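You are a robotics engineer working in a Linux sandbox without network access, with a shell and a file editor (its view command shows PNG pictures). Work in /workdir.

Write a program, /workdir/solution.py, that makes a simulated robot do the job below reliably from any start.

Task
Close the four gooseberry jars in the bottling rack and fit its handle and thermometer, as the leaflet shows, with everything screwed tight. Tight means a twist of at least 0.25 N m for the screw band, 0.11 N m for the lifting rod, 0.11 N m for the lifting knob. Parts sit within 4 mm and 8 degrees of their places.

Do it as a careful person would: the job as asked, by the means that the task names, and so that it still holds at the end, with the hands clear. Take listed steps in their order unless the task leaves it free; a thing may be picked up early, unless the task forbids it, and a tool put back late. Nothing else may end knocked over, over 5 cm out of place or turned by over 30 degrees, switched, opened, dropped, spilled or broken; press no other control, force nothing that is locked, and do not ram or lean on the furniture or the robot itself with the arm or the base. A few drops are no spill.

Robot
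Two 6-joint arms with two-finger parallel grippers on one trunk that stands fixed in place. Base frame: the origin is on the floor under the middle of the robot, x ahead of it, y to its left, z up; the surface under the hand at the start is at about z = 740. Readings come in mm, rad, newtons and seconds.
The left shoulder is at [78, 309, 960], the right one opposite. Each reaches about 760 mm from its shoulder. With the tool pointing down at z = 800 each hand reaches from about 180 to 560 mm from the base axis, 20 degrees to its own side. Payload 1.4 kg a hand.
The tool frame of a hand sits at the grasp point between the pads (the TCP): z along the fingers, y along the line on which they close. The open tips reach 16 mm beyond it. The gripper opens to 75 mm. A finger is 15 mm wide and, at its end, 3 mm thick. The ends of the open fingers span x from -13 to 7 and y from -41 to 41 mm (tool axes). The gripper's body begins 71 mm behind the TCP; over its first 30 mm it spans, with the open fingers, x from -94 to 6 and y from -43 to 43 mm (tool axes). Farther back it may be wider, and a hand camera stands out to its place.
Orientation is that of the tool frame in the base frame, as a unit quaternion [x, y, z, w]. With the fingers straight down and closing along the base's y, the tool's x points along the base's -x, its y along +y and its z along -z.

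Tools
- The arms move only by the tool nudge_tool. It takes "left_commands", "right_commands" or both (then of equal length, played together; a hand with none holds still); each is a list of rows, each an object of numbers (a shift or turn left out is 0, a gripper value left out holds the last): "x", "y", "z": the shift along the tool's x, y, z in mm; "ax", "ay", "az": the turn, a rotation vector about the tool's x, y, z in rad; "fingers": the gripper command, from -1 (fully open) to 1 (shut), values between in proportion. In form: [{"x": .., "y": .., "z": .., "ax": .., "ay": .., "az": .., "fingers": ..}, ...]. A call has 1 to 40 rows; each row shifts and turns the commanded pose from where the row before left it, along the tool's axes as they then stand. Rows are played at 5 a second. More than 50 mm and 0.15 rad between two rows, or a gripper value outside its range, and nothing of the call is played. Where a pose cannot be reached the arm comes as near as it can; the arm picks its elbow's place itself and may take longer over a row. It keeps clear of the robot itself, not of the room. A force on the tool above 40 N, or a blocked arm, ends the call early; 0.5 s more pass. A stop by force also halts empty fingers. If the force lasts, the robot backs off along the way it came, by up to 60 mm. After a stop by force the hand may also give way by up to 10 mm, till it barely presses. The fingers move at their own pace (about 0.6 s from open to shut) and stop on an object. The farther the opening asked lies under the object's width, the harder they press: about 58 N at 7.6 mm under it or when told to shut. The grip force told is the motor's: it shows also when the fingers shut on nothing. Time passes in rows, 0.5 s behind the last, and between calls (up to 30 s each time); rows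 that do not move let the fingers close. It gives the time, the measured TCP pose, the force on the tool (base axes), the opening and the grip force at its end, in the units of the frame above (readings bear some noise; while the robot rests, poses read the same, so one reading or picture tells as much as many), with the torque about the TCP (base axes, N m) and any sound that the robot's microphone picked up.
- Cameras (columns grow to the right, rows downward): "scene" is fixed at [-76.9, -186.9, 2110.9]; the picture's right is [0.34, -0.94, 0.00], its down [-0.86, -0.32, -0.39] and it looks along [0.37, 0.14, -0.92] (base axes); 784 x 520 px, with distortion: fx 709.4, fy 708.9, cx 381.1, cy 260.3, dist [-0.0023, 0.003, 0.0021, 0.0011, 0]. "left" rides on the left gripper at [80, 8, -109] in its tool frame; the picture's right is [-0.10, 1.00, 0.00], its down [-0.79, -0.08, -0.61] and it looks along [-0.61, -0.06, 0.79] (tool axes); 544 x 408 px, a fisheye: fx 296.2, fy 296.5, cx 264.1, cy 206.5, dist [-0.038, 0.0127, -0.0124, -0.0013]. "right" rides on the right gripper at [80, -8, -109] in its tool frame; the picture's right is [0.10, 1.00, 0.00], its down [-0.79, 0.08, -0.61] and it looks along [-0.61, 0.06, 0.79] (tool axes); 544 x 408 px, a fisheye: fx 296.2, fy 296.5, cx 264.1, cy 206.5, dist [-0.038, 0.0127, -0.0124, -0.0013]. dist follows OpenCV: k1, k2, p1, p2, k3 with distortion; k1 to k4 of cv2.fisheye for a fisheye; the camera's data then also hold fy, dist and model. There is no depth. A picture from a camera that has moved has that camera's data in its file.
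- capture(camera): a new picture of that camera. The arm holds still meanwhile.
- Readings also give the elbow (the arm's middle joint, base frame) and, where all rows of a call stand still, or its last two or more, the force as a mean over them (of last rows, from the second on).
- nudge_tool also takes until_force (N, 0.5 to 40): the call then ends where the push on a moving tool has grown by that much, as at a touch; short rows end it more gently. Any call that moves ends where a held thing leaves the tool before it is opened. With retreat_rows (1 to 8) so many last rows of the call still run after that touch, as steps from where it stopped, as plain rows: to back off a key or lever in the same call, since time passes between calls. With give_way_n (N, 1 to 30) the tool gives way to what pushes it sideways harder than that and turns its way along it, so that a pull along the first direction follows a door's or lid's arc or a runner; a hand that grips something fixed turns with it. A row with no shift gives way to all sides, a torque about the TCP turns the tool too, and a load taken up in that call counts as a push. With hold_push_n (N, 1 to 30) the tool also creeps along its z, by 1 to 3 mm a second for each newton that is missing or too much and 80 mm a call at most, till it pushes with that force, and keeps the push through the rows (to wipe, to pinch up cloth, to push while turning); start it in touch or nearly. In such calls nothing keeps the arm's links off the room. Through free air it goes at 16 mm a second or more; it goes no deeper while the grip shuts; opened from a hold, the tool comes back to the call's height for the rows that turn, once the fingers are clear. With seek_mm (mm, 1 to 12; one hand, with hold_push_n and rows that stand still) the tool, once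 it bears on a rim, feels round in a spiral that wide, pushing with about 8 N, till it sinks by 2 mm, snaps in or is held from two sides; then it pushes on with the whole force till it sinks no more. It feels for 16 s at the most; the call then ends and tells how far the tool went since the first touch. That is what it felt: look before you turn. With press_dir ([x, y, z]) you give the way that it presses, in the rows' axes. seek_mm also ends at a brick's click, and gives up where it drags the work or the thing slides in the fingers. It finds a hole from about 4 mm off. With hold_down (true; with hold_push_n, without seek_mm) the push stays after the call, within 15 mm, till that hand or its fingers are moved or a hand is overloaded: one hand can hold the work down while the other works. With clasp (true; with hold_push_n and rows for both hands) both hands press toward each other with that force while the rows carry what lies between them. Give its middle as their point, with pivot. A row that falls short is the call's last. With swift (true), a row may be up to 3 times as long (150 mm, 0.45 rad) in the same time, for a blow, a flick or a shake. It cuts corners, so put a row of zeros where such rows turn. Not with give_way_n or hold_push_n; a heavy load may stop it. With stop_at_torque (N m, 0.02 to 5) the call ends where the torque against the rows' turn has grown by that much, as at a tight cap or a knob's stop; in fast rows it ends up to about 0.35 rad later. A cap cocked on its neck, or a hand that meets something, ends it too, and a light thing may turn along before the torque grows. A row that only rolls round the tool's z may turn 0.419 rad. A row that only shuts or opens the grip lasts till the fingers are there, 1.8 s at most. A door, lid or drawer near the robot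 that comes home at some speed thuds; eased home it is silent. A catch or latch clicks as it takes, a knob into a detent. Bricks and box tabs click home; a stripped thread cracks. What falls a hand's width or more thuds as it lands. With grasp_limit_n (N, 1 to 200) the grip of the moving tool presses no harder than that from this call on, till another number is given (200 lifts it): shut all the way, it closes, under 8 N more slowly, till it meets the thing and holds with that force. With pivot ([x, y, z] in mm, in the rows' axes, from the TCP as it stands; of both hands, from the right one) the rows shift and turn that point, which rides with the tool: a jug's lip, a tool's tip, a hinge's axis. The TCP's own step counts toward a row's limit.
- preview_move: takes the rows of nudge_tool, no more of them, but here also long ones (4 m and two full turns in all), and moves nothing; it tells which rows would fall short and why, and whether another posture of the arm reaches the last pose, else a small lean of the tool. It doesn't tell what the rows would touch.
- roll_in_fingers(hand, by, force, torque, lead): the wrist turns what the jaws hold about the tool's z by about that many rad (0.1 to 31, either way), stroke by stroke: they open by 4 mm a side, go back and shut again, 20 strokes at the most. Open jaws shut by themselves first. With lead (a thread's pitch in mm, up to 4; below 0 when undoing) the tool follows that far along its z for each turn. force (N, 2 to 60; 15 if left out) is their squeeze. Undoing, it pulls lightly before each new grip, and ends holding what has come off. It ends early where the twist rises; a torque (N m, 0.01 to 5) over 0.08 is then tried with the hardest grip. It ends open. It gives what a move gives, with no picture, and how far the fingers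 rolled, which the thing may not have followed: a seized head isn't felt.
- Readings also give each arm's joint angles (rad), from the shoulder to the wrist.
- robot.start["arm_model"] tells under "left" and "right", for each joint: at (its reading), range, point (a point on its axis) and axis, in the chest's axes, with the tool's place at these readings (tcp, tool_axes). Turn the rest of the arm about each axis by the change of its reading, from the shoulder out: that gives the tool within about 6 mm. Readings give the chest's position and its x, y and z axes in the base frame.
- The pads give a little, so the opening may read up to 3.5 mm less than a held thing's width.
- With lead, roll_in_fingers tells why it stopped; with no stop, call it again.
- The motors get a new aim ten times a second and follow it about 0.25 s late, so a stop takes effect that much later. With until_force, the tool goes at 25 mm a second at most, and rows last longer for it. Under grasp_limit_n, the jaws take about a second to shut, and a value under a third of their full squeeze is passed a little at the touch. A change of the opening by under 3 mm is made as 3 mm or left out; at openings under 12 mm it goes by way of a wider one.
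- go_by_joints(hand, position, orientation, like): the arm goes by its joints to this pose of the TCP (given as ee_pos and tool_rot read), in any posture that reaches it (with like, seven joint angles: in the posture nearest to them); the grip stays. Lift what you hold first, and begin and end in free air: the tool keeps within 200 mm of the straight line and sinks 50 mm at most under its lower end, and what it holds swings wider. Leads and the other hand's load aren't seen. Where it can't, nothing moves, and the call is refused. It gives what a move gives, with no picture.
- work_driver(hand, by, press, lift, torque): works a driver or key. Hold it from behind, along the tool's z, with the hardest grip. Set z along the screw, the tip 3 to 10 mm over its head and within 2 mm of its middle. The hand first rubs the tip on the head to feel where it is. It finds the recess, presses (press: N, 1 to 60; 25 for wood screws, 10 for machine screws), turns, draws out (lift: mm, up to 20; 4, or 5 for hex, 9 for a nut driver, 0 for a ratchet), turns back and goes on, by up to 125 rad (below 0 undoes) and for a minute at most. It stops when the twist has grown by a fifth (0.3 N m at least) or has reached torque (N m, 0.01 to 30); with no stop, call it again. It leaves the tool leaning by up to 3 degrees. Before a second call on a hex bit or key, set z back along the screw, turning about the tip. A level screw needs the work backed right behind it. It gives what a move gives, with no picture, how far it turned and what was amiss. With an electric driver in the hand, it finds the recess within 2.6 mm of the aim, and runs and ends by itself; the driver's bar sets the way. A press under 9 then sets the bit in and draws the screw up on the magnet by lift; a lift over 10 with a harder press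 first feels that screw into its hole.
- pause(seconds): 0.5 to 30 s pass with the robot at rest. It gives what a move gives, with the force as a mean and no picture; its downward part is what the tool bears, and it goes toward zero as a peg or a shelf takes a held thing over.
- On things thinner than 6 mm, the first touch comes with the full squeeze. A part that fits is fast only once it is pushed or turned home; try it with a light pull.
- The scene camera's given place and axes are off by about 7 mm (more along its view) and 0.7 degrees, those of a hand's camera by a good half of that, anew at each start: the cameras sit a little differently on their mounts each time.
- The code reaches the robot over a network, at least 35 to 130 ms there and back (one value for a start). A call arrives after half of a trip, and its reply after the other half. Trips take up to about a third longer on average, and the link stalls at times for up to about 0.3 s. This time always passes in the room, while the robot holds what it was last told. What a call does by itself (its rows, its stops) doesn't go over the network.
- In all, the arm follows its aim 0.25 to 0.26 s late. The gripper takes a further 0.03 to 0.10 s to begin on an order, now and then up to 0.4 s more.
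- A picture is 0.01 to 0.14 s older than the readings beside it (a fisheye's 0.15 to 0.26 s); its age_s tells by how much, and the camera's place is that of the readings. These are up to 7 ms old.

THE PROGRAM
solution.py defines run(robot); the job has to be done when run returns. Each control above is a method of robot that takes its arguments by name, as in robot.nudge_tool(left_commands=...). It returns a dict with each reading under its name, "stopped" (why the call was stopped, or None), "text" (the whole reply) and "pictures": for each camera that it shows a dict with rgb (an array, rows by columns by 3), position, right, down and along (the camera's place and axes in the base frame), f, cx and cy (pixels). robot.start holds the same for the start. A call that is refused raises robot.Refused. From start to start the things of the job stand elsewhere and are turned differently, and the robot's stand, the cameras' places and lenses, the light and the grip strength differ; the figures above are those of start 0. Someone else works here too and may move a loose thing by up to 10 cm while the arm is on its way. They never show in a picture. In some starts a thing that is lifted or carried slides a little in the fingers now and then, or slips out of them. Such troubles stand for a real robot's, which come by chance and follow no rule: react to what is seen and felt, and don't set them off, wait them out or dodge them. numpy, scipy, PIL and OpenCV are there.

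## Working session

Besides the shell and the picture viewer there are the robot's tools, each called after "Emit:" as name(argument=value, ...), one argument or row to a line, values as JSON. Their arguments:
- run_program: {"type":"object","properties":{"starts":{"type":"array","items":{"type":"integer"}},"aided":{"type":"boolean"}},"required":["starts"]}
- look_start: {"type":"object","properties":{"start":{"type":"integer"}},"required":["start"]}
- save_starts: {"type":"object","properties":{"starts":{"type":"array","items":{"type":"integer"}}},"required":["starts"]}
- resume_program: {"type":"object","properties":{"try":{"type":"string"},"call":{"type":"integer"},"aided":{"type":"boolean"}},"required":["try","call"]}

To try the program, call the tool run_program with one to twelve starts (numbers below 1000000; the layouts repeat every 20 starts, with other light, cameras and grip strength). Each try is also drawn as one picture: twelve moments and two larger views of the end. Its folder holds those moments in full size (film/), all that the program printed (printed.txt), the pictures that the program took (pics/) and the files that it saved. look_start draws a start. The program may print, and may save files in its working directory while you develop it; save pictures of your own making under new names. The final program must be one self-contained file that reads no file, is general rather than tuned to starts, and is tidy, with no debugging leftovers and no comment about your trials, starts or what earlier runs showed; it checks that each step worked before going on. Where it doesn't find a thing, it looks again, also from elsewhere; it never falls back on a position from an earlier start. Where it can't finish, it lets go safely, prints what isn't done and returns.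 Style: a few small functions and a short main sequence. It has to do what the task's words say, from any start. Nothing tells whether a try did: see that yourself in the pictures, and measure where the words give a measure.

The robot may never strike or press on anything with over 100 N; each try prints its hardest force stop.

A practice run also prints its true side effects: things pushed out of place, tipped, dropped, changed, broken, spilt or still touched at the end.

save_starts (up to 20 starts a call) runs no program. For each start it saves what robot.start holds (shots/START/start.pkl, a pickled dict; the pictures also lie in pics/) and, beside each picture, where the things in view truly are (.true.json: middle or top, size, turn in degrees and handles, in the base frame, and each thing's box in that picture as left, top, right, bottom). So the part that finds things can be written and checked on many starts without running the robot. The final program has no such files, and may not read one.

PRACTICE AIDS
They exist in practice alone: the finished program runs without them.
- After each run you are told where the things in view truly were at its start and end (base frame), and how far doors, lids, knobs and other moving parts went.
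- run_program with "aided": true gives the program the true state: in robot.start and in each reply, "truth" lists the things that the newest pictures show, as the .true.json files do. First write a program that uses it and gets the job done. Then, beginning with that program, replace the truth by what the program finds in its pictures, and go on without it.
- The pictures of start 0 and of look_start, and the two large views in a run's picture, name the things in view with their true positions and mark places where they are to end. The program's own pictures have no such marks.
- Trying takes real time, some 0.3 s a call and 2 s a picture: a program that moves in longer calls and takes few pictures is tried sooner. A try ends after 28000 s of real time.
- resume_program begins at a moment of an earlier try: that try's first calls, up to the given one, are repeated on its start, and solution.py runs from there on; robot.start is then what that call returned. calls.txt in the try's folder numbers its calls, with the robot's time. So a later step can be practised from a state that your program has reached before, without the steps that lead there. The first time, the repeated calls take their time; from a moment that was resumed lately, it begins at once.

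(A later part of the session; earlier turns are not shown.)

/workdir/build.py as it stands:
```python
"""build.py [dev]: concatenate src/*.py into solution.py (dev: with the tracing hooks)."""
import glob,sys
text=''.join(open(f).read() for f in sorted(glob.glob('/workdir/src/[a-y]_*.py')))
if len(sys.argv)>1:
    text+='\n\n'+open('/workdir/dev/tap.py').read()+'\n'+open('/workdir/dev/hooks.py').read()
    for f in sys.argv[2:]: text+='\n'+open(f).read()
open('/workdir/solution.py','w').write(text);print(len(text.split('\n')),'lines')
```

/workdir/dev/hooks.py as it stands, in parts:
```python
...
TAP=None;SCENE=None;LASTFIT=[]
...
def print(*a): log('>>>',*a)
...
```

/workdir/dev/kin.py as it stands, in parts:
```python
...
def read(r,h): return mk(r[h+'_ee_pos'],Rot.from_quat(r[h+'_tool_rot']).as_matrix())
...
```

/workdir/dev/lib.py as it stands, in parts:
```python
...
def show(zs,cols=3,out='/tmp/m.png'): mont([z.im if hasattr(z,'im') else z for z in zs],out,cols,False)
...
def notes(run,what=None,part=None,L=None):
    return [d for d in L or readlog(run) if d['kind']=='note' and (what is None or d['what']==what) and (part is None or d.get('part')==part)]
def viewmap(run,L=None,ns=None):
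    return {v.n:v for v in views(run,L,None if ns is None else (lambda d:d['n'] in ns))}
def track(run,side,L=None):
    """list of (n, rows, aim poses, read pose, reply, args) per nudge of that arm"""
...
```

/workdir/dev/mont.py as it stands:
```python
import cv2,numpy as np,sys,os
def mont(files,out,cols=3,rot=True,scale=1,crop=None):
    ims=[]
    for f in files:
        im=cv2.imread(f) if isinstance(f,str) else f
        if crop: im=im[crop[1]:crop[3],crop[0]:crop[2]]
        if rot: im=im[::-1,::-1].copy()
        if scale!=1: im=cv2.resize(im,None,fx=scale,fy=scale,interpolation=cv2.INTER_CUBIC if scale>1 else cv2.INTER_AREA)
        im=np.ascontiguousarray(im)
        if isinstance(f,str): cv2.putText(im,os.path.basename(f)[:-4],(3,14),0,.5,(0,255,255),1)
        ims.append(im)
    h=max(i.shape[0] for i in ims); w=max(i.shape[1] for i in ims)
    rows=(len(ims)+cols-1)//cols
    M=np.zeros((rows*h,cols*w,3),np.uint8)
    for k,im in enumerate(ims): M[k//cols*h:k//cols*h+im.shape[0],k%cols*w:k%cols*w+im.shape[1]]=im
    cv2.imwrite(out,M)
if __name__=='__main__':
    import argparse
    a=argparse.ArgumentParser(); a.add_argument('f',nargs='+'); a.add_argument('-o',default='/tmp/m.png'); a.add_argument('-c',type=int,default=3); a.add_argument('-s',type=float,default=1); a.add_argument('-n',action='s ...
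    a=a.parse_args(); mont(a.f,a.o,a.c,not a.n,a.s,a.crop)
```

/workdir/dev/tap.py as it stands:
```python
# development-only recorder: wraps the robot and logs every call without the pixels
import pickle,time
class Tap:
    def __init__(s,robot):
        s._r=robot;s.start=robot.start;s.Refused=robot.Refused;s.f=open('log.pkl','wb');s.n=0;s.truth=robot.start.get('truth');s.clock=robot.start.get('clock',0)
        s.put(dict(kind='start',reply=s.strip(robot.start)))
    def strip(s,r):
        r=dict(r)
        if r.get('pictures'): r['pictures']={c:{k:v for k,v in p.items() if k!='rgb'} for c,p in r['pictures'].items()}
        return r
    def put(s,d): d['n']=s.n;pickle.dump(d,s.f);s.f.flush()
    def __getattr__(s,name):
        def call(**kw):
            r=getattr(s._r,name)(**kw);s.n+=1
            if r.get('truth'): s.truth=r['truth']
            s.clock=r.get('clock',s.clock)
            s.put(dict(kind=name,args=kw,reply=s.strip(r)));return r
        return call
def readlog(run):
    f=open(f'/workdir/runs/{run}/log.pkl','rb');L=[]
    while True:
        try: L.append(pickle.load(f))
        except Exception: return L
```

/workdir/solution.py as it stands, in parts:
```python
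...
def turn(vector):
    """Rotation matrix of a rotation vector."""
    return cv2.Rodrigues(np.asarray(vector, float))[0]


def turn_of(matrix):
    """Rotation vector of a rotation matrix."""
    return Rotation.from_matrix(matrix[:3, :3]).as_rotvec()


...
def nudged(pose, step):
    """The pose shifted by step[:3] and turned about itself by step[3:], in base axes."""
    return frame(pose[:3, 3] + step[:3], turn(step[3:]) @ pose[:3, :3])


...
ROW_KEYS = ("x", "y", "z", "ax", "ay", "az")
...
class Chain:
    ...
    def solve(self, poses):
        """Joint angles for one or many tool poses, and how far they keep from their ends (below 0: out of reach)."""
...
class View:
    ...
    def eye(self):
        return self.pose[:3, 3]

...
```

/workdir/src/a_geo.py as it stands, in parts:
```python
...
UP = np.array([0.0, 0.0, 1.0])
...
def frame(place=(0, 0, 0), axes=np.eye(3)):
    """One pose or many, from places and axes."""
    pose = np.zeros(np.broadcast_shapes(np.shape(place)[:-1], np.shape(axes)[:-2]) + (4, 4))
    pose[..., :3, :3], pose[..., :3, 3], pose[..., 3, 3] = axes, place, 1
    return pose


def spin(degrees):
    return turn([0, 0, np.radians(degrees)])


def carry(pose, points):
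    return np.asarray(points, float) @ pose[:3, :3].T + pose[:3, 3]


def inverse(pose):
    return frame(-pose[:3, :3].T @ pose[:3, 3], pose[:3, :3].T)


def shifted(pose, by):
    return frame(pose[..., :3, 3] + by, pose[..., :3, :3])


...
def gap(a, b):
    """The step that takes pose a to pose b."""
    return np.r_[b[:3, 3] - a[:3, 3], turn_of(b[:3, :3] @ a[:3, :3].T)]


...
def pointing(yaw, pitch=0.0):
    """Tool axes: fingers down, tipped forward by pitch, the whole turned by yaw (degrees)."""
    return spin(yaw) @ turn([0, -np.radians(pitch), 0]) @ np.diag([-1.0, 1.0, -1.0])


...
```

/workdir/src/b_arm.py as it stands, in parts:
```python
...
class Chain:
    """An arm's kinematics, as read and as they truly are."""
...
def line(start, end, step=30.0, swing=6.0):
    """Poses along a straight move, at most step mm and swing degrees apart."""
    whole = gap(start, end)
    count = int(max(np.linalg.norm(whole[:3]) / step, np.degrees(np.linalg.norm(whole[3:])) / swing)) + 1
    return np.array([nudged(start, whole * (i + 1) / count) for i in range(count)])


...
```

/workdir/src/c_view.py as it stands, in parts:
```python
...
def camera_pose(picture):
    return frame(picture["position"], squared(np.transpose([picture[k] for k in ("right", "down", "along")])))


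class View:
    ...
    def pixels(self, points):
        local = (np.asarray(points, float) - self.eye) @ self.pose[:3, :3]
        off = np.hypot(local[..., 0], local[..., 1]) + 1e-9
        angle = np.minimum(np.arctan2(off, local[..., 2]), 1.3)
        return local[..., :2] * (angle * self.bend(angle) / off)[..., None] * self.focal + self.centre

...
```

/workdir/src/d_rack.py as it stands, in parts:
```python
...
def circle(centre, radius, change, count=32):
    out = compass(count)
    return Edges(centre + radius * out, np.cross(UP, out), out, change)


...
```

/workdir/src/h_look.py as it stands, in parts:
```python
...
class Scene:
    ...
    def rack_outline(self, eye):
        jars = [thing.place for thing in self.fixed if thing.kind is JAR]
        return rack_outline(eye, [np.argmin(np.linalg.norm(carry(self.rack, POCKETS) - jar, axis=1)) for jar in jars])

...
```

View /tmp/m.png

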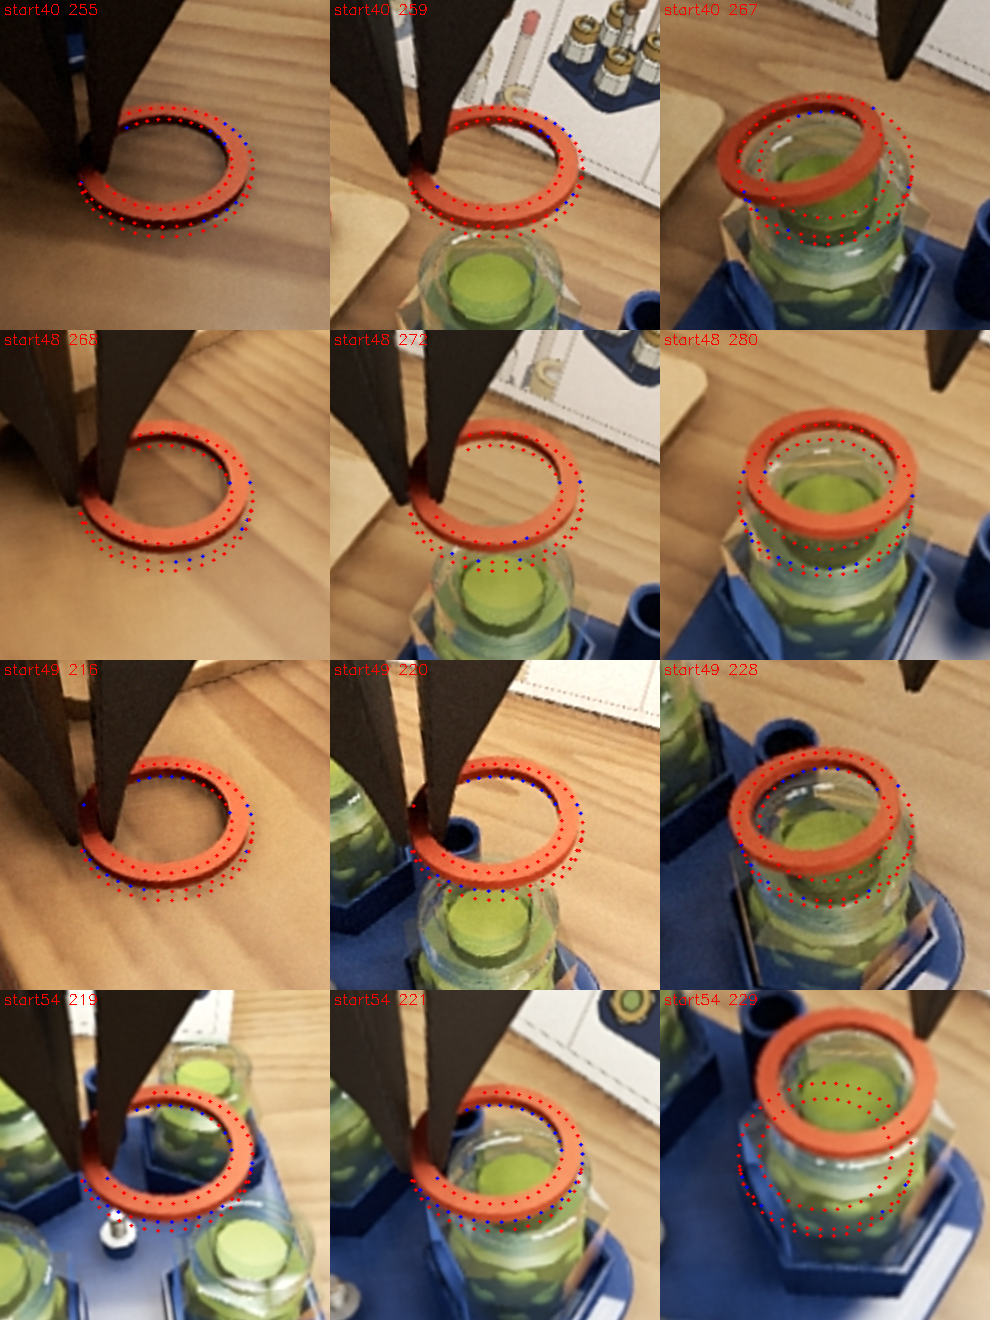

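```bash
cd /workdir && cat > /tmp/a.py <<'E'
from lib import *
G=[]
for r in sorted(glob.glob('/workdir/runs/054_*')):
    r=os.path.basename(r);L=readlog(r);CH={h:Chain(L[0]['reply'],h) for h in('left','right')};last={}
    for d in L:
        if d['kind']=='nudge_tool': last=d
        if d['kind']=='capture':
            s=d['args']['camera'];p=d['reply']['pictures'][s];rd=camera_pose(p)@inverse(CH[s].mount);q=last['reply']
            g=gap(frame(q[s+'_ee_pos'],Rotation.from_quat(q[s+'_tool_rot']).as_matrix()),rd);G.append(np.linalg.norm(g[:3]))
            if G[-1]>1.2 or (r,d['n']) in[('054_start54',229),('054_start54',221),('054_start41',288)]: print(r,d['n'],g[:3],p.get('age_s'),last['n'],len(last['args'].get(s+'_commands',[])))
print(np.percentile(G,[50,90,99]))
E
dev/py /tmp/a.py | head -30; awk '$1>=213 && $1<=241' runs/054_start54/trace.txt | sed 's/  */ /g' | cut -c1-170
```

```text
054_start40 23 [1.3  1.25 0.01] 0.197 22 35
054_start40 31 [1.15 1.18 0.1 ] 0.182 30 11
054_start40 33 [ 0.6   1.49 -0.49] 0.211 32 11
054_start40 56 [0.97 1.31 0.68] 0.208 55 36
054_start40 58 [-0.9   0.78 -0.56] 0.2 57 35
054_start40 60 [ 1.14  1.4  -0.01] 0.188 59 31
054_start40 64 [1.01 1.49 0.39] 0.207 63 31
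054_start40 66 [0.87 1.5  0.86] 0.186 65 9
054_start40 70 [-1.36  1.04  0.05] 0.211 69 14
054_start40 93 [-0.6  -1.42 -0.06] 0.205 92 14
054_start40 169 [ 2.27  0.08 -0.18] 0.193 168 11
054_start40 173 [ 0.99 -0.42 -0.62] 0.207 172 9
054_start40 223 [0.95 0.55 0.8 ] 0.189 222 14
054_start40 234 [1.19 0.29 0.58] 0.211 233 15
054_start40 324 [ 0.12  1.05 -0.59] 0.191 323 12
054_start40 326 [ 0.38  1.1  -0.35] 0.187 325 12
054_start40 335 [ 0.72  1.33 -0.51] 0.205 334 6
054_start40 351 [-3.5   0.72 -3.94] 0.211 350 23
054_start40 394 [-0.86  1.49 -0.69] 0.209 393 26
054_start40 396 [ 0.29  1.14 -0.5 ] 0.198 395 10
054_start41 23 [-0.65  1.66 -0.61] 0.191 22 35
054_start41 27 [-0.41  1.57 -0.11] 0.201 26 34
054_start41 31 [-0.63  1.7  -0.43] 0.203 30 34
054_start41 33 [-0.26  1.81 -0.24] 0.206 32 7
054_start41 54 [-1.38  1.53 -0.2 ] 0.17 53 20
054_start41 58 [-1.26  1.44  0.78] 0.187 57 30
054_start41 62 [-1.44  1.08 -0.57] 0.177 61 35
054_start41 64 [-1.48  1.5   0.43] 0.166 63 9
054_start41 70 [0.23 1.26 0.26] 0.168 69 14
054_start41 93 [-0.35  1.6  -0.11] 0.191 92 9
 215 380 load w 4.8 pad [ 3. -19. 16.4] [-0.1 0.1 0.2][ 0. 0.1 -0. ] share 0.39 truth[566.0, -216.0, 839.0]836.0 y-93.0 t3
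 215 380 rack [ 0.2 -0. 0. ][ 0. 0. -0.] share 0.07 count 3
 217 382 load w 4.8 pad [ 3.1 -18.9 16.7] [0.1 0. 0.3][ 0. 0.1 -0. ] share 0.43 truth[543.0, -203.0, 886.0]879.0 y-58.0 t10
 219 386 load w 4.8 pad [ 3. -19. 16.7] [-0.1 -0.1 0. ][-0. 0.1 0. ] share 0.35 truth[479.0, -188.0, 879.0]877.0 y-133.0 t1
 219 386 RACK found [ 0.4 0.5 -0.1][-0. -0. 0.4] [np.float64(0.99), np.float64(0.5), np.float64(0.3), np.float64(0.7)]
 221 389 load w 4.8 pad [ 3. -19. 16.8] [0. 0. 0.1][ 0. -0.1 -0. ] share 0.43 truth[576.0, -214.0, 847.0]845.0 y-93.0 t1
 221 389 aim [ 585.7 -215.4 818. ] [0. 0. 0.] share 0.24
 225 394 press 0 from [-0.4 -0.2 8.5] to [ 0.2 -0.1 2. ] F [0.8 0.5 3.2] w 4.8
 229 398 refine [ 0. -0.1 -0.1][0.2 0.1 0. ] score -0.03 share 0.06 truth[585.0, -213.0, 820.0]818.0 y-95.0 t0
 229 398 >>> Trying again: the ring does not seem to sit right.
 233 404 RACK found [-0.1 -2.2 -0.1][-0. 0. -0.9] [np.float64(1.0), np.float64(0.46), np.float64(0.55), np.float64(0.53)]
 237 409 inspect ring r [ 582.6 -215.1 818.9] lean 1.3 yaw 3 moved [-2.3 3.3 1. ] score 0.45 truth[585.0, -213.0, 820.0]818.0 y-95.0 t0
 237 409 >>> Trying again: no hand can take the ring.
 241 416 RACK found [0.2 2. 0.2][0. 0. 0.8] [np.float64(1.0), np.float64(0.64), np.float64(0.49), np.float64(0.77)]Exception ignored on flushing sys.stdout:
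BrokenPipeError: [Errno 32] Broken pipe
```

```bash
cd /workdir && cat > /tmp/a.py <<'E'
from lib import *
G=[];big=[]
for r in sorted(glob.glob('/workdir/runs/054_*')):
    r=os.path.basename(r);L=readlog(r);CH={h:Chain(L[0]['reply'],h) for h in('left','right')};last={}
    for i,d in enumerate(L):
        if d['kind']=='nudge_tool': last=d
        if d['kind']=='capture':
            s=d['args']['camera'];p=d['reply']['pictures'][s];rd=camera_pose(p)@inverse(CH[s].mount);q=last['reply']
            g=gap(frame(q[s+'_ee_pos'],Rotation.from_quat(q[s+'_tool_rot']).as_matrix()),rd);G.append(np.linalg.norm(g[:3]))
            if G[-1]>3 or (r,d['n']) in[('054_start54',229),('054_start54',221),('054_start41',288)]: big.append(f"{r[9:]} {d['n']} {g[:3].round(1)} {np.degrees(g[3:]).round(1)} {L[i+1]['tag']} {len(last['args'].get(s+'_commands',[]))}")
print(np.percentile(G,[50,90,99]),len(G),len(big));print('\n'.join(big[:24]))
L=readlog('054_start54')
for d in L:
    if 219<=d['n']<=229 and d['kind']=='nudge_tool': print(d['n'],d['reply']['clock'],len(d['args']['right_commands']),d['reply']['right_ee_pos'],d['reply']['right_joint angles'])
    if 219<=d['n']<=229 and d['kind']=='view': print('  view',d['n'],d['angles'].round(3),d['tool'][:3,3])
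E
dev/py /tmp/a.py
```

```text
[0.7  1.42 2.32] 1214 8
40 351 [-3.5  0.7 -3.9] [0.2 0.9 0. ] reach_for 23
41 107 [-0.9  0.4 -3.5] [-0.2  0.4 -0.1] check_load 13
41 113 [2.3 2.6 0.9] [ 0.4 -0.6  0. ] check_load 12
41 163 [1.3 2.6 2.2] [ 0.2 -0.3 -0.1] check_load 16
41 280 [0.7 1.7 2.5] [ 0.4 -0.3  0. ] check_load 12
41 288 [-0.2  0.7  0.1] [-0.   0.1  0.1] check_seated 4
54 221 [ 0.2 -0.5  1.4] [ 0.2 -0.2 -0.1] check_load 9
54 229 [-0.4 -0.2 -0.1] [ 0.   0.1 -0. ] check_seated 4
  view 219 [0.32 0.62 1.32 0.96 1.65 0.25] [ 476.52 -170.82  895.68]
220 389.2 9 [574.9, -193.7, 874.7] [0.225, 1.093, 0.0, 0.572, 1.234, 1.503, -0.545]
  view 221 [ 0.23  1.09  0.58  1.23  1.5  -0.55] [ 572.37 -201.06  870.92]
222 390.6 3 [576.4, -194.3, 856.1] [0.223, 1.1, 0.0, 0.632, 1.173, 1.503, -0.545]
223 391.6 2 [575.6, -192.3, 855.7] [0.229, 1.072, 0.0, 0.689, 1.133, 1.504, -0.552]
224 392.8 3 [575.5, -192.1, 849.0] [0.229, 1.082, 0.0, 0.696, 1.121, 1.504, -0.55]
225 394.2 4 [576.2, -192.1, 842.5] [0.229, 1.089, 0.0, 0.709, 1.103, 1.504, -0.55]
226 395.4 3 [575.6, -191.6, 842.8] [0.229, 1.079, 0.0, 0.726, 1.093, 1.503, -0.548]
227 396.4 2 [575.5, -191.9, 856.0] [0.229, 1.073, 0.0, 0.684, 1.136, 1.503, -0.548]
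228 397.8 4 [572.6, -192.7, 890.3] [0.23, 1.098, 0.0, 0.501, 1.299, 1.506, -0.548]
  view 229 [ 0.23  1.09  0.51  1.29  1.5  -0.55] [ 570.17 -201.75  885.15]
```

```bash
cd /workdir && cat > /tmp/a.py <<'E'
from lib import *
Z=[]
for r,ns in [('054_start54',[215,221,229]),('054_start41',[280,288,338])]:
    L=readlog(r);V=viewmap(r,L,ns);st=[d for d in notes(r,'state',L=L) if d['n']<=ns[0]][-1]
    for n in ns:
        v=V[n];im=np.ascontiguousarray(v.raw[...,::-1]);e=rack_outline(carry(inverse(st['rack']),v.eye),[0,1,2,3])
        for p in v.pixels(carry(st['rack'],e.points)): cv2.circle(im,(int(p[0]),int(p[1])),1,(0,0,255),-1)
        c=[d for d in L if d['kind']=='capture' and d['n']==n][0];cv2.putText(im,f"{r[9:]} {n} {c['reply']['pictures'][v.side].get('age_s')}",(5,20),0,.6,(0,255,255),2);Z.append(im)
show(Z,3)
E
dev/py /tmp/a.py; awk '$1>=272 && $1<=289' runs/054_start41/trace.txt | sed 's/  */ /g' | cut -c1-170
```

```text
 274 499 at r pitch 15 [0.7 0.2 1.5][ 0. -0.1 -0.1] F [-1.4 -2.6 3.1]
 276 501 load w 3.4 pad [ 7.3 -19.3 16.9] [-0.4 0. -0.2][ 0. -0.2 -0. ] share 0.89 truth[299.0, 41.0, 742.0]740.0 y-83.0 t1
 280 507 load w 3.4 pad [ 7.2 -19.3 17. ] [-0.1 -0.1 0.1][-0. 0.2 0. ] share 0.82 truth[499.0, -10.0, 871.0]867.0 y-98.0 t4
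 280 507 rack [0.5 1. 0. ][-0. -0. 0.1] share 0.22 count 5
 280 507 aim [487.3 -20. 818.1] [0. 0. 0.] share 0.08
 284 511 press 0 from [-0.4 0.4 7.6] to [-0.3 0.4 1.2] F [-1.3 -1.8 -0.1] w 3.4
 288 515 refine [-0.7 0.3 -0.2][ 0.5 -0.3 0. ] score 0.03 share 0.13 truth[487.0, -17.0, 820.0]818.0 y-98.0 t0
 288 515 == ring cpu 107
```

View /tmp/m.png

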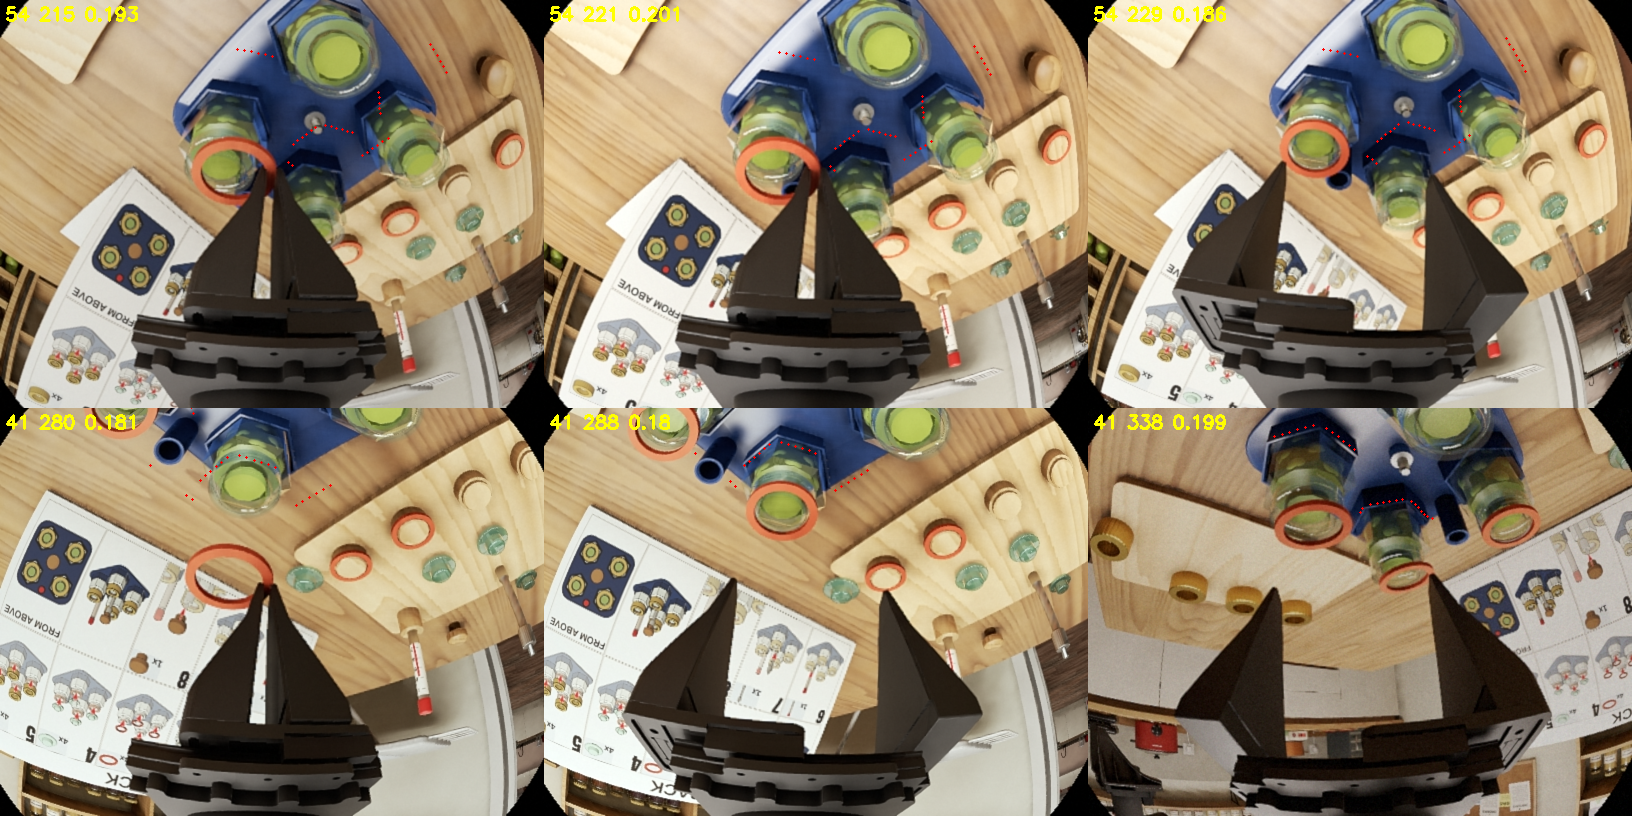

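```bash
cd /workdir && cat > /tmp/a.py <<'E'
from lib import *
R=[]
for r in sorted(glob.glob('/workdir/runs/054_*')+glob.glob('/workdir/runs/049_*')):
    r=os.path.basename(r);L=readlog(r);CH={h:Chain(L[0]['reply'],h) for h in('left','right')};ref=None
    for i,d in enumerate(L):
        if d['kind']=='nudge_tool': last=d
        if d['kind']=='capture': cap=d
        if d['kind']=='view': v=d
        if d['kind']=='note' and d['what']=='load' and d['part'] not in('rod','knob'):
            p=carry(d['pose'],[0,0,{'jar':36,'ring':2,'lid':11,'band':10,'thermometer':71}[d['part']]]);T=[t for t in cap['reply']['truth'] if d['part'] in t['name']]
            if not T: continue
            e=min([np.array(t['centre'])-p for t in T],key=np.linalg.norm)
            if np.linalg.norm(e)>45: continue
            s=v['side'];rows=last['args'][s+'_commands']
            if len(rows)==2 and 'fingers' in rows[0] and len(rows[0])==1 or rows[-2:]==[{'x':0.0}]*2: ref=e;continue
            if ref is None: continue
            q=last['reply'];rd=camera_pose(cap['reply']['pictures'][s])@inverse(CH[s].mount);g=rd[:3,3]-q[s+'_ee_pos']
            st=[np.linalg.norm([x.get(k,0) for k in 'xyz']) for x in rows[-4:-1]]
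            R.append((np.linalg.norm(e-ref),r[:3]+r[9:],d['n'],d['part'][:4],(e-ref).round(0),v['angles'].round(2),g.round(1),np.round(st),round(cap['reply']['pictures'][s]['age_s'],2)))
R.sort(key=lambda x:-x[0]);print(len(R),np.percentile([x[0] for x in R],[50,75,90,95]))
for x in R[:22]: print(*x[1:])
E
dev/py /tmp/a.py
```

```text
264 [2.98 4.18 5.99 7.96]
05441 107 jar [17. 14. 36.] [ 0.56  1.19  0.48  1.37  1.46 -0.36] [-0.9  0.4 -3.5] [26. 21.  7.] 0.16
04915 1068 band [-13. -13. -35.] [ 0.66  1.22  0.37  0.76  1.51 -0.09] [-1.2 -0.6 -0.5] [32. 13.  0.] 0.2
05441 109 jar [-25. -13. -24.] [ 0.5   0.58  1.38  1.09  1.45 -0.6 ] [-1.   1.2  0.6] [34. 41. 18.] 0.18
05441 113 jar [12. 11. 28.] [ 0.57  1.19  0.43  1.38  1.47 -0.35] [2.3 2.6 0.9] [12. 12.  5.] 0.17
05454 215 ring [-23.  -3. -20.] [ 0.23  1.07  0.59  1.22  1.51 -0.54] [-1.6 -0.7 -1.3] [29. 22.  7.] 0.19
05441 280 ring [10.  9. 23.] [ 0.6   1.13  0.53  1.29  1.54 -0.07] [0.7 1.7 2.5] [34. 34. 13.] 0.18
05454 291 ring [-14.  -3. -13.] [ 0.39  1.08  0.6   1.12  1.47 -0.5 ] [-1.4 -0.9 -1.4] [26. 22.  8.] 0.2
05445 191 ring [ -2.  10. -10.] [0.66 0.62 1.94 0.24 1.02 0.37] [-0.4  0.4  0.2] [12. 13. 12.] 0.18
05440 394 ring [-10.   5.  -8.] [ 0.69  0.93  0.87  1.22  1.56 -0.06] [-0.9  1.5 -0.7] [22. 17. 21.] 0.21
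05454 221 ring [-12.  -1.  -6.] [ 0.23  1.09  0.58  1.23  1.5  -0.55] [ 0.2 -0.5  1.4] [15. 14.  6.] 0.2
04915 780 ring [ 1.  8. -4.] [0.16 0.83 1.23 1.16 1.22 1.33] [ 0.6  1.3 -0.2] [5. 2. 0.] 0.18
05440 396 ring [-7. -6.  1.] [ 0.59  0.89  0.9   1.21  1.28 -0.96] [ 0.3  1.1 -0.5] [4. 4. 2.] 0.2
0497 473 lid [ 1. -7. -4.] [ 0.64  0.66  1.36  0.66  1.57 -0.03] [-0.6  0.7 -0.2] [33. 13.  0.] 0.2
05448 218 ring [ 1. -5.  6.] [0.38 0.88 0.98 1.18 1.54 0.04] [ 0.6 -1.7  0.3] [35. 36. 14.] 0.2
05440 366 ring [ 7. -2.  0.] [-0.22  0.65  1.79  0.16  1.56  0.02] [ 0.2 -0.3 -0.3] [21. 21. 22.] 0.19
0497 83 jar [-3.  3. -6.] [0.29 0.85 1.46 1.18 1.03 1.  ] [1.2 0.  0.4] [ 2. 14. 11.] 0.18
0497 219 jar [-5.  0. -6.] [0.92 0.79 1.33 0.41 2.14 0.72] [ 0.2 -0.2  0.7] [12. 18. 14.] 0.24
05448 359 ring [-4. -1.  7.] [ 0.51  1.05  1.1   0.82  2.13 -0.12] [ 0.2 -0.4  0.3] [ 3. 13. 12.] 0.23
0497 573 lid [ 2. -5. -5.] [ 0.46  0.32  1.94  0.25  1.53 -0.06] [-0.3  0.7 -0.4] [33. 13.  0.] 0.18
05453 579 ring [-5. -2.  4.] [ 0.61  1.12  0.53  1.28  1.45 -0.49] [-0.2  1.2  1. ] [8. 8. 3.] 0.23
0497 520 lid [-1. -5. -4.] [-0.1   0.31  2.21  0.2   1.41 -0.42] [-0.3  0.1 -0.2] [20. 17. 17.] 0.19
05453 573 ring [-6. -2.  1.] [ 0.62  1.12  0.54  1.29  1.46 -0.48] [-0.5  1.1  0. ] [32. 32. 13.] 0.25
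```

```bash
cd /workdir && sed -n 104,114p runs/054_start41/calls.txt | cut -c1-100; cat > /tmp/a.py <<'E'
from lib import *
L=readlog('054_start41')
for d in L:
    if 104<=d['n']<=113 and d['kind']=='nudge_tool':
        k=[k for k in d['args'] if 'comm' in k][0];print(d['n'],k,len(d['args'][k]),d['reply']['clock'],d['reply']['right_ee_pos'],[l for l in d['reply']['text'].split('\n') if not l.startswith(('left','right','chest'))][:4])
d=[d for d in L if d['n']==106 and d['kind']=='nudge_tool'][0];k=[k for k in d['args'] if 'comm' in k][0]
open('/workdir/solution.py','w').write(f'''import time
ROWS={d['args'][k]!r}
def run(robot):
    r=robot.nudge_tool({k}=ROWS);print(r['clock'],r['right_ee_pos'],r['right_joint angles'])
    for i in range(5):
        c=robot.capture(camera='right');p=c['pictures']['right']
        print(c.get('clock'),p['position'],p['age_s'],max([t['centre'] for t in c['truth'] if 'jar' in t['name']],key=lambda c:c[2]))
    r=robot.pause(seconds=.5);print(r['clock'],r['right_ee_pos'],r['right_joint angles'])
    for i in range(2):
        c=robot.capture(camera='right');p=c['pictures']['right']
        print(c.get('clock'),p['position'],p['age_s'],max([t['centre'] for t in c['truth'] if 'jar' in t['name']],key=lambda c:c[2]))
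''')
E
dev/py /tmp/a.py
```

```text
104 226.4 s nudge_tool
105 227.3 s nudge_tool
106 230.6 s nudge_tool
107 230.7 s capture
108 232.8 s nudge_tool
109 232.8 s capture
110 236.3 s nudge_tool
111 236.3 s capture
112 240.4 s nudge_tool
113 240.4 s capture
114 241.9 s nudge_tool
104 right_commands 2 226.4 [261.0, -176.6, 798.9] ['clock: 226.4']
105 right_commands 2 227.3 [260.3, -176.8, 808.2] ['clock: 227.3']
106 right_commands 13 230.6 [481.4, -31.1, 854.8] ['clock: 230.6']
108 right_commands 7 232.8 [413.5, -114.1, 899.3] ['clock: 232.8']
110 right_commands 14 236.3 [379.1, -55.8, 893.8] ['clock: 236.3']
112 right_commands 12 240.4 [482.4, -29.8, 860.6] ['clock: 240.4']
```

Emit:
resume_program(
  try="054_start41",
  call=105,
  aided=true,
)

```text
start 41: the program ran to its end; ended at 232 s after 9 calls; force stops 0; side effects: br jar0 is still touched; picture: runs/055_start41/film.png
truly, at the start (base frame, mm): bottling rack middle [434.0, -58.0, 765.0], turned -98.0 degrees; gooseberry jar middle [262.0, -171.0, 782.0], turned -166.0 degrees; rubber ring middle [285.0, 135.0, 764.0], turned -90.0 degrees; glass lid middle [318.0, 343.0, 752.0], turned 130.0 degrees; gooseberry jar middle [353.0, -240.0, 786.0], turned -104.0 degrees; rubber ring middle [360.0, 135.0, 764.0], turned -90.0 degrees; glass lid middle [360.0, 210.0, 761.0], turned -90.0 degrees; gooseberry jar middle [433.0, -239.0, 786.0], turned -70.0 degrees; rubber ring middle [435.0, 135.0, 764.0], turned -90.0 degrees; glass lid middle [435.0, 210.0, 761.0], turned -90.0 degrees; gooseberry jar middle [599.0, -204.0, 776.0], turned -85.0 degrees; rubber ring middle [510.0, 135.0, 764.0], turned -90.0 degrees; glass lid middle [568.0, 129.0, 752.0], turned 2.0 degrees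; bottling thermometer middle [510.0, 285.0, 821.0], turned -90.0 degrees; screw band middle [244.0, -272.0, 760.0], turned -175.0 degrees; screw band middle [353.0, -336.0, 760.0], turned -90.0 degrees
truly, at the end (base frame, mm): bottling rack middle [434.0, -58.0, 765.0], turned -98.0 degrees; gooseberry jar middle [474.0, -22.0, 845.0], turned -158.0 degrees; rubber ring middle [285.0, 135.0, 764.0], turned -90.0 degrees; glass lid middle [318.0, 343.0, 752.0], turned 130.0 degrees; gooseberry jar middle [353.0, -240.0, 786.0], turned -104.0 degrees; rubber ring middle [360.0, 135.0, 764.0], turned -90.0 degrees; glass lid middle [360.0, 210.0, 761.0], turned -90.0 degrees; gooseberry jar middle [475.0, -111.0, 784.0], turned -39.0 degrees; rubber ring middle [435.0, 135.0, 764.0], turned -90.0 degrees; glass lid middle [435.0, 210.0, 761.0], turned -90.0 degrees; gooseberry jar middle [599.0, -204.0, 776.0], turned -85.0 degrees; rubber ring middle [510.0, 135.0, 764.0], turned -90.0 degrees; glass lid middle [568.0, 129.0, 752.0], turned 2.0 degrees; bottling thermometer middle [510.0, 285.0, 821.0], turned -90.0 degrees; screw band middle [244.0, -272.0, 760.0], turned -175.0 degrees; screw band middle [353.0, -336.0, 760.0], turned -90.0 degrees
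230.5 [481.4, -30.6, 855.3] [0.564, 1.166, 0.0, 0.506, 1.351, 1.463, -0.358]
None [ 433.9 -115.3  949.2] 0.172 [495.0, -8.0, 879.0]
None [ 433.7 -115.4  949.1] 0.185 [495.0, -8.0, 877.0]
None [ 434.5 -114.8  948.9] 0.166 [495.0, -8.0, 875.0]
None [ 435.2 -114.5  948.8] 0.179 [494.0, -9.0, 873.0]
None [ 435.5 -114.3  948.5] 0.17 [493.0, -10.0, 870.0]
232.0 [482.7, -30.1, 850.9] [0.564, 1.169, 0.0, 0.515, 1.335, 1.463, -0.358]
None [ 435.5 -114.4  946.7] 0.191 [474.0, -22.0, 845.0]
None [ 435.6 -114.4  946.7] 0.171 [474.0, -22.0, 845.0]
```

```bash
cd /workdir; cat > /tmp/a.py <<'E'
from lib import *
L=readlog('054_start41')
d=[d for d in L if d['n']==106 and d['kind']=='nudge_tool'][0];k=[k for k in d['args'] if 'comm' in k][0];F=d['args'][k][:-1];B=[]
for row in F[::-1]:
    s=[row.get(k,0) for k in ROW_KEYS];T=inverse(frame(s[:3],turn(s[3:])));B.append(dict(zip(ROW_KEYS,np.r_[T[:3,3],turn_of(T)].tolist())))
open('/workdir/solution.py','w').write(f'''import time
F={F!r}
B={B[:5]!r}
def run(robot):
  def cap(t):
    c=robot.capture(camera='right');p=c['pictures']['right']
    print('   ',t,p['position'],p['age_s'],max([t['centre'] for t in c['truth'] if 'jar' in t['name']],key=lambda c:c[2]))
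  robot.nudge_tool({k}=F)
  for rest,pause in [(1,0),(3,0),(6,0),(1,.5),(0,.5),(1,1),(1,0)]:
    robot.nudge_tool({k}=B)
    r=robot.nudge_tool({k}=F[-5:]+[dict(x=0.)]*rest);print(rest,pause,r['clock'],r['right_ee_pos'],r['right_joint angles'])
    if pause: robot.pause(seconds=pause)
    cap('a')
    r=robot.pause(seconds=.5);cap('b')
    r=robot.pause(seconds=.5);cap('c')
''')
E
dev/py /tmp/a.py
```

```text
(no output)
```

Emit:
resume_program(
  try="054_start41",
  call=105,
  aided=true,
)

```text
start 41: the program ran to its end; ended at 275 s after 53 calls; force stops 0; side effects: br jar0 is still touched; picture: runs/056_start41/film.png
truly, at the start (base frame, mm): bottling rack middle [434.0, -58.0, 765.0], turned -98.0 degrees; gooseberry jar middle [262.0, -171.0, 782.0], turned -166.0 degrees; rubber ring middle [285.0, 135.0, 764.0], turned -90.0 degrees; glass lid middle [318.0, 343.0, 752.0], turned 130.0 degrees; gooseberry jar middle [353.0, -240.0, 786.0], turned -104.0 degrees; rubber ring middle [360.0, 135.0, 764.0], turned -90.0 degrees; glass lid middle [360.0, 210.0, 761.0], turned -90.0 degrees; gooseberry jar middle [433.0, -239.0, 786.0], turned -70.0 degrees; rubber ring middle [435.0, 135.0, 764.0], turned -90.0 degrees; glass lid middle [435.0, 210.0, 761.0], turned -90.0 degrees; gooseberry jar middle [599.0, -204.0, 776.0], turned -85.0 degrees; rubber ring middle [510.0, 135.0, 764.0], turned -90.0 degrees; glass lid middle [568.0, 129.0, 752.0], turned 2.0 degrees; bottling thermometer middle [510.0, 285.0, 821.0], turned -90.0 degrees; screw band middle [244.0, -272.0, 760.0], turned -175.0 degrees; screw band middle [353.0, -336.0, 760.0], turned -90.0 degrees
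truly, at the end (base frame, mm): bottling rack middle [434.0, -58.0, 765.0], turned -98.0 degrees; gooseberry jar middle [473.0, -21.0, 831.0], turned -158.0 degrees; rubber ring middle [285.0, 135.0, 764.0], turned -90.0 degrees; glass lid middle [318.0, 343.0, 752.0], turned 130.0 degrees; gooseberry jar middle [353.0, -240.0, 786.0], turned -104.0 degrees; rubber ring middle [360.0, 135.0, 764.0], turned -90.0 degrees; glass lid middle [360.0, 210.0, 761.0], turned -90.0 degrees; gooseberry jar middle [475.0, -111.0, 784.0], turned -39.0 degrees; rubber ring middle [435.0, 135.0, 764.0], turned -90.0 degrees; glass lid middle [435.0, 210.0, 761.0], turned -90.0 degrees; gooseberry jar middle [599.0, -204.0, 776.0], turned -85.0 degrees; rubber ring middle [510.0, 135.0, 764.0], turned -90.0 degrees; glass lid middle [568.0, 129.0, 752.0], turned 2.0 degrees; bottling thermometer middle [510.0, 285.0, 821.0], turned -90.0 degrees; screw band middle [244.0, -272.0, 760.0], turned -175.0 degrees; screw band middle [353.0, -336.0, 760.0], turned -90.0 degrees
1 0 233.7 [480.3, -30.3, 854.0] [0.565, 1.154, 0.0, 0.534, 1.335, 1.463, -0.351]
    a [ 433.2 -114.3  949.7] 0.191 [493.0, -8.0, 868.0]
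    b [ 434.  -113.7  947.6] 0.166 [474.0, -21.0, 841.0]
    c [ 434.1 -113.7  947.6] 0.187 [474.0, -21.0, 841.0]
3 0 239.8 [484.2, -28.0, 858.3] [0.564, 1.173, 0.0, 0.48, 1.354, 1.459, -0.354]
    a [ 436.1 -113.7  952.5] 0.166 [497.0, -6.0, 875.0]
    b [ 436.6 -113.1  956.2] 0.187 [477.0, -19.0, 852.0]
    c [ 436.6 -113.1  956.1] 0.185 [477.0, -19.0, 852.0]
6 0 246.5 [483.6, -28.6, 850.3] [0.564, 1.189, 0.0, 0.48, 1.351, 1.463, -0.351]
    a [ 436.  -113.1  945.8] 0.166 [480.0, -17.0, 845.0]
    b [ 435.7 -113.1  944.6] 0.187 [473.0, -22.0, 836.0]
    c [ 435.7 -113.1  944.7] 0.175 [473.0, -22.0, 836.0]
1 0.5 252.3 [482.0, -29.3, 853.4] [0.565, 1.19, 0.0, 0.464, 1.37, 1.464, -0.351]
    a [ 436.  -112.4  947.4] 0.193 [481.0, -17.0, 847.0]
    b [ 435.7 -112.5  945.8] 0.191 [473.0, -22.0, 837.0]
    c [ 435.7 -112.6  945.9] 0.189 [473.0, -22.0, 838.0]
0 0.5 258.9 [483.2, -28.5, 859.9] [0.564, 1.155, 0.0, 0.504, 1.346, 1.459, -0.358]
    a [ 436.2 -113.3  944.5] 0.172 [479.0, -17.0, 835.0]
    b [ 435.6 -113.4  943.4] 0.17 [473.0, -21.0, 829.0]
    c [ 435.6 -113.5  943.4] 0.192 [473.0, -21.0, 829.0]
1 1 265.7 [481.4, -29.1, 854.7] [0.564, 1.178, 0.0, 0.482, 1.363, 1.459, -0.356]
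    a [ 435.9 -113.3  944.4] 0.178 [473.0, -21.0, 830.0]
    b [ 435.9 -113.3  944.5] 0.166 [473.0, -21.0, 830.0]
    c [ 435.9 -113.3  944.6] 0.187 [473.0, -21.0, 830.0]
1 0 273.0 [481.9, -29.6, 854.8] [0.564, 1.192, 0.0, 0.456, 1.379, 1.459, -0.354]
    a [ 435.1 -114.   948.1] 0.188 [494.0, -7.0, 861.0]
    b [ 436.6 -113.1  947.5] 0.185 [482.0, -15.0, 843.0]
    c [ 436.4 -113.2  946.1] 0.173 [473.0, -21.0, 831.0]
```

```bash
cd /workdir && cat > /tmp/a.py <<'E'
from lib import *
L=readlog('054_start41');ch=Chain(L[0]['reply'],'right')
d=[d for d in L if d['n']==106 and d['kind']=='nudge_tool'][0];k=[k for k in d['args'] if 'comm' in k][0];F=d['args'][k][:-1];B=[]
tr=[t for t in track('054_start41','right',L) if t[0]==106][0]
for a in tr[1][-9:]: print(a[:3,3].round(0),ch.solve(a)[0].round(2))
def row(T): return dict(zip(ROW_KEYS,np.r_[T[:3,3],turn_of(T)].tolist()))
def T(r): s=[r.get(k,0) for k in ROW_KEYS];return frame(s[:3],turn(s[3:]))
B=[row(inverse(T(r))) for r in F[::-1]]
def split(rows,n):
    out=[]
    for r in rows:
        P=[np.eye(4)]+[nudged(np.eye(4),gap(np.eye(4),T(r))*(i+1)/n) for i in range(n)];out+=[row(inverse(a)@b) for a,b in zip(P,P[1:])]
    return out
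open('/workdir/solution.py','w').write(f'''import time
F={F!r}
B={B[:5]!r}
S={[split(F[-5:],n) for n in (1,1,2,4)]!r}
def run(robot):
  def cap(t):
    c=robot.capture(camera=t);p=c['pictures'][t]
    print('   ',t,p['age_s'],max([t['centre'] for t in c['truth'] if 'jar' in t['name']],key=lambda c:c[2]))
  robot.nudge_tool({k}=F)
  for rows in S:
    robot.nudge_tool({k}=B);robot.pause(seconds=2)
    r=robot.nudge_tool({k}=rows+[dict(x=0.)]);print(len(rows),r['clock'],r['right_ee_pos'],r['right_joint angles'],r['right_elbow'],r['right_contact_force'])
    cap('scene');cap('right');cap('scene')
    r=robot.pause(seconds=2);print('  ',r['right_ee_pos'],r['right_elbow'],r['right_contact_force']);cap('right')
''')
E
dev/py /tmp/a.py
```

```text
[ 311. -130.  849.] [ 0.67  0.36  1.94  0.8   1.66 -0.17]
[ 348. -104.  859.] [ 0.65  0.48  1.72  0.88  1.63 -0.2 ]
[382. -81. 866.] [ 0.64  0.59  1.5   0.96  1.6  -0.23]
[413. -62. 871.] [ 0.62  0.71  1.28  1.04  1.57 -0.26]
[440. -47. 874.] [ 0.6   0.83  1.05  1.12  1.53 -0.29]
[464. -36. 875.] [ 0.58  0.95  0.83  1.2   1.5  -0.32]
[483. -28. 874.] [ 0.57  1.07  0.61  1.28  1.47 -0.35]
[490. -26. 873.] [ 0.56  1.12  0.52  1.32  1.46 -0.36]
[490. -26. 873.] [ 0.56  1.12  0.52  1.32  1.46 -0.36]
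```

Emit:
resume_program(
  try="054_start41",
  call=105,
  aided=true,
)

```text
start 41: the program ran to its end; ended at 270 s after 33 calls; force stops 0; side effects: br jar0 is still touched; picture: runs/057_start41/film.png
truly, at the start (base frame, mm): bottling rack middle [434.0, -58.0, 765.0], turned -98.0 degrees; gooseberry jar middle [262.0, -171.0, 782.0], turned -166.0 degrees; rubber ring middle [285.0, 135.0, 764.0], turned -90.0 degrees; glass lid middle [318.0, 343.0, 752.0], turned 130.0 degrees; gooseberry jar middle [353.0, -240.0, 786.0], turned -104.0 degrees; rubber ring middle [360.0, 135.0, 764.0], turned -90.0 degrees; glass lid middle [360.0, 210.0, 761.0], turned -90.0 degrees; gooseberry jar middle [433.0, -239.0, 786.0], turned -70.0 degrees; rubber ring middle [435.0, 135.0, 764.0], turned -90.0 degrees; glass lid middle [435.0, 210.0, 761.0], turned -90.0 degrees; gooseberry jar middle [599.0, -204.0, 776.0], turned -85.0 degrees; rubber ring middle [510.0, 135.0, 764.0], turned -90.0 degrees; glass lid middle [568.0, 129.0, 752.0], turned 2.0 degrees; bottling thermometer middle [510.0, 285.0, 821.0], turned -90.0 degrees; screw band middle [244.0, -272.0, 760.0], turned -175.0 degrees; screw band middle [353.0, -336.0, 760.0], turned -90.0 degrees
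truly, at the end (base frame, mm): bottling rack middle [434.0, -58.0, 765.0], turned -98.0 degrees; gooseberry jar middle [474.0, -21.0, 836.0], turned -158.0 degrees; rubber ring middle [285.0, 135.0, 764.0], turned -90.0 degrees; glass lid middle [318.0, 343.0, 752.0], turned 130.0 degrees; gooseberry jar middle [353.0, -240.0, 786.0], turned -104.0 degrees; rubber ring middle [360.0, 135.0, 764.0], turned -90.0 degrees; glass lid middle [360.0, 210.0, 761.0], turned -90.0 degrees; gooseberry jar middle [475.0, -111.0, 784.0], turned -39.0 degrees; rubber ring middle [435.0, 135.0, 764.0], turned -90.0 degrees; glass lid middle [435.0, 210.0, 761.0], turned -90.0 degrees; gooseberry jar middle [599.0, -204.0, 776.0], turned -85.0 degrees; rubber ring middle [510.0, 135.0, 764.0], turned -90.0 degrees; glass lid middle [568.0, 129.0, 752.0], turned 2.0 degrees; bottling thermometer middle [510.0, 285.0, 821.0], turned -90.0 degrees; screw band middle [244.0, -272.0, 760.0], turned -175.0 degrees; screw band middle [353.0, -336.0, 760.0], turned -90.0 degrees
5 236.3 [479.3, -30.6, 856.2] [0.564, 1.154, 0.0, 0.525, 1.346, 1.459, -0.356] [280.9, -160.2, 1066.9] [-1.9, -1.0, -2.1]
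    scene 0.017 [494.0, -8.0, 875.0]
    right 0.182 [494.0, -8.0, 875.0]
    scene 0.021 [495.0, -7.0, 874.0]
   [483.8, -28.7, 856.6] [280.9, -160.0, 1066.2] [4.5, 2.6, -1.3]
    right 0.166 [475.0, -21.0, 844.0]
5 245.3 [481.1, -30.2, 852.1] [0.564, 1.175, 0.0, 0.501, 1.351, 1.461, -0.354] [283.1, -158.9, 1062.0] [7.1, 3.3, -1.6]
    scene 0.016 [495.0, -7.0, 864.0]
    right 0.194 [494.0, -8.0, 861.0]
    scene 0.02 [494.0, -8.0, 860.0]
   [482.6, -29.1, 848.3] [283.1, -158.9, 1062.0] [5.9, 4.2, -1.6]
    right 0.178 [473.0, -22.0, 831.0]
10 255.1 [484.7, -28.1, 860.4] [0.564, 1.164, 0.0, 0.487, 1.351, 1.461, -0.354] [281.8, -160.0, 1065.1] [4.4, 2.9, -1.0]
    scene 0.041 [492.0, -9.0, 857.0]
    right 0.163 [490.0, -10.0, 855.0]
    scene 0.045 [489.0, -11.0, 852.0]
   [484.4, -28.2, 858.4] [281.8, -160.0, 1065.1] [2.8, 2.0, -1.1]
    right 0.171 [475.0, -20.0, 835.0]
20 267.0 [485.8, -27.0, 862.3] [0.565, 1.189, 0.0, 0.431, 1.381, 1.464, -0.356] [283.8, -157.8, 1058.8] [3.5, 3.3, -1.9]
    scene 0.042 [487.0, -12.0, 852.0]
    right 0.187 [485.0, -13.0, 850.0]
    scene 0.036 [483.0, -15.0, 847.0]
   [485.2, -27.6, 860.2] [283.8, -157.8, 1058.8] [3.1, 2.8, -1.8]
    right 0.182 [474.0, -21.0, 836.0]
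```

```bash
cd /workdir && cat > /tmp/x.py <<'E'
def run(robot):
    global TAP
    L=readlog('054_start41') if 0 else None
    r=robot.pause(seconds=.5);ch=CH0();read=lambda r:frame(r['right_ee_pos'],Rotation.from_quat(r['right_tool_rot']).as_matrix())
    aim=[read(r)]
    def go(pose,step=30):
        rows=[]
        for p in line(aim[0],pose,step):
            s=inverse(aim[0])@p;rows.append(dict(zip(ROW_KEYS,np.r_[s[:3,3],turn_of(s)].tolist())));aim[0]=p
        return robot.nudge_tool(right_commands=rows+[dict(x=0.)])
    def jar():
        c=robot.capture(camera='right');return np.array(max([t['centre'] for t in c['truth'] if 'jar' in t['name']],key=lambda c:c[2])),np.array(c['pictures']['right']['position'])
    def at(e,pitch=15):
        P=frame(ch.points[0]*[1,1,0]+900*UP+np.outer(np.arange(200,620),spin(15)[:,0]),pointing(15,pitch));a=ch.solve(P)[0];return P[np.abs(a[:,2]-e).argmin()]
    go(shifted(aim[0],90*UP));go(at(1.9));robot.pause(seconds=2)
    for e,pitch in [(1.4,15),(1.1,15),(.9,15),(.7,15),(.5,15),(.7,15),(.9,15),(1.1,15),(1.9,15),(.9,15),(1.9,15),(1.1,15),(1.1,40),(.7,40),(.5,40),(1.5,40)]:
        r=go(at(e,pitch));a,ca=jar();r2=robot.pause(seconds=2);b,cb=jar()
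        _print(e,pitch,r['right_joint angles'][1:5],(a-b-(ca-cb)).round(0),(b-r2['right_ee_pos']).round(0))
E
cat > /tmp/a.py <<'E'
from lib import *
import pprint
L=readlog('054_start41');s=L[0]['reply'];d={k:s[k] for k in('arm_model','chest position')};d['pictures']={'right':{k:list(map(float,s['pictures']['right'][k])) for k in('position','right','down','along')}}
open('/tmp/x0.py','w').write(f"def CH0(): return Chain({json.loads(json.dumps(d,default=lambda a:np.asarray(a).tolist()))!r},'right')\n")
E
dev/py /tmp/a.py; python build.py dev /tmp/x0.py /tmp/x.py
```

```text
1950 lines
```

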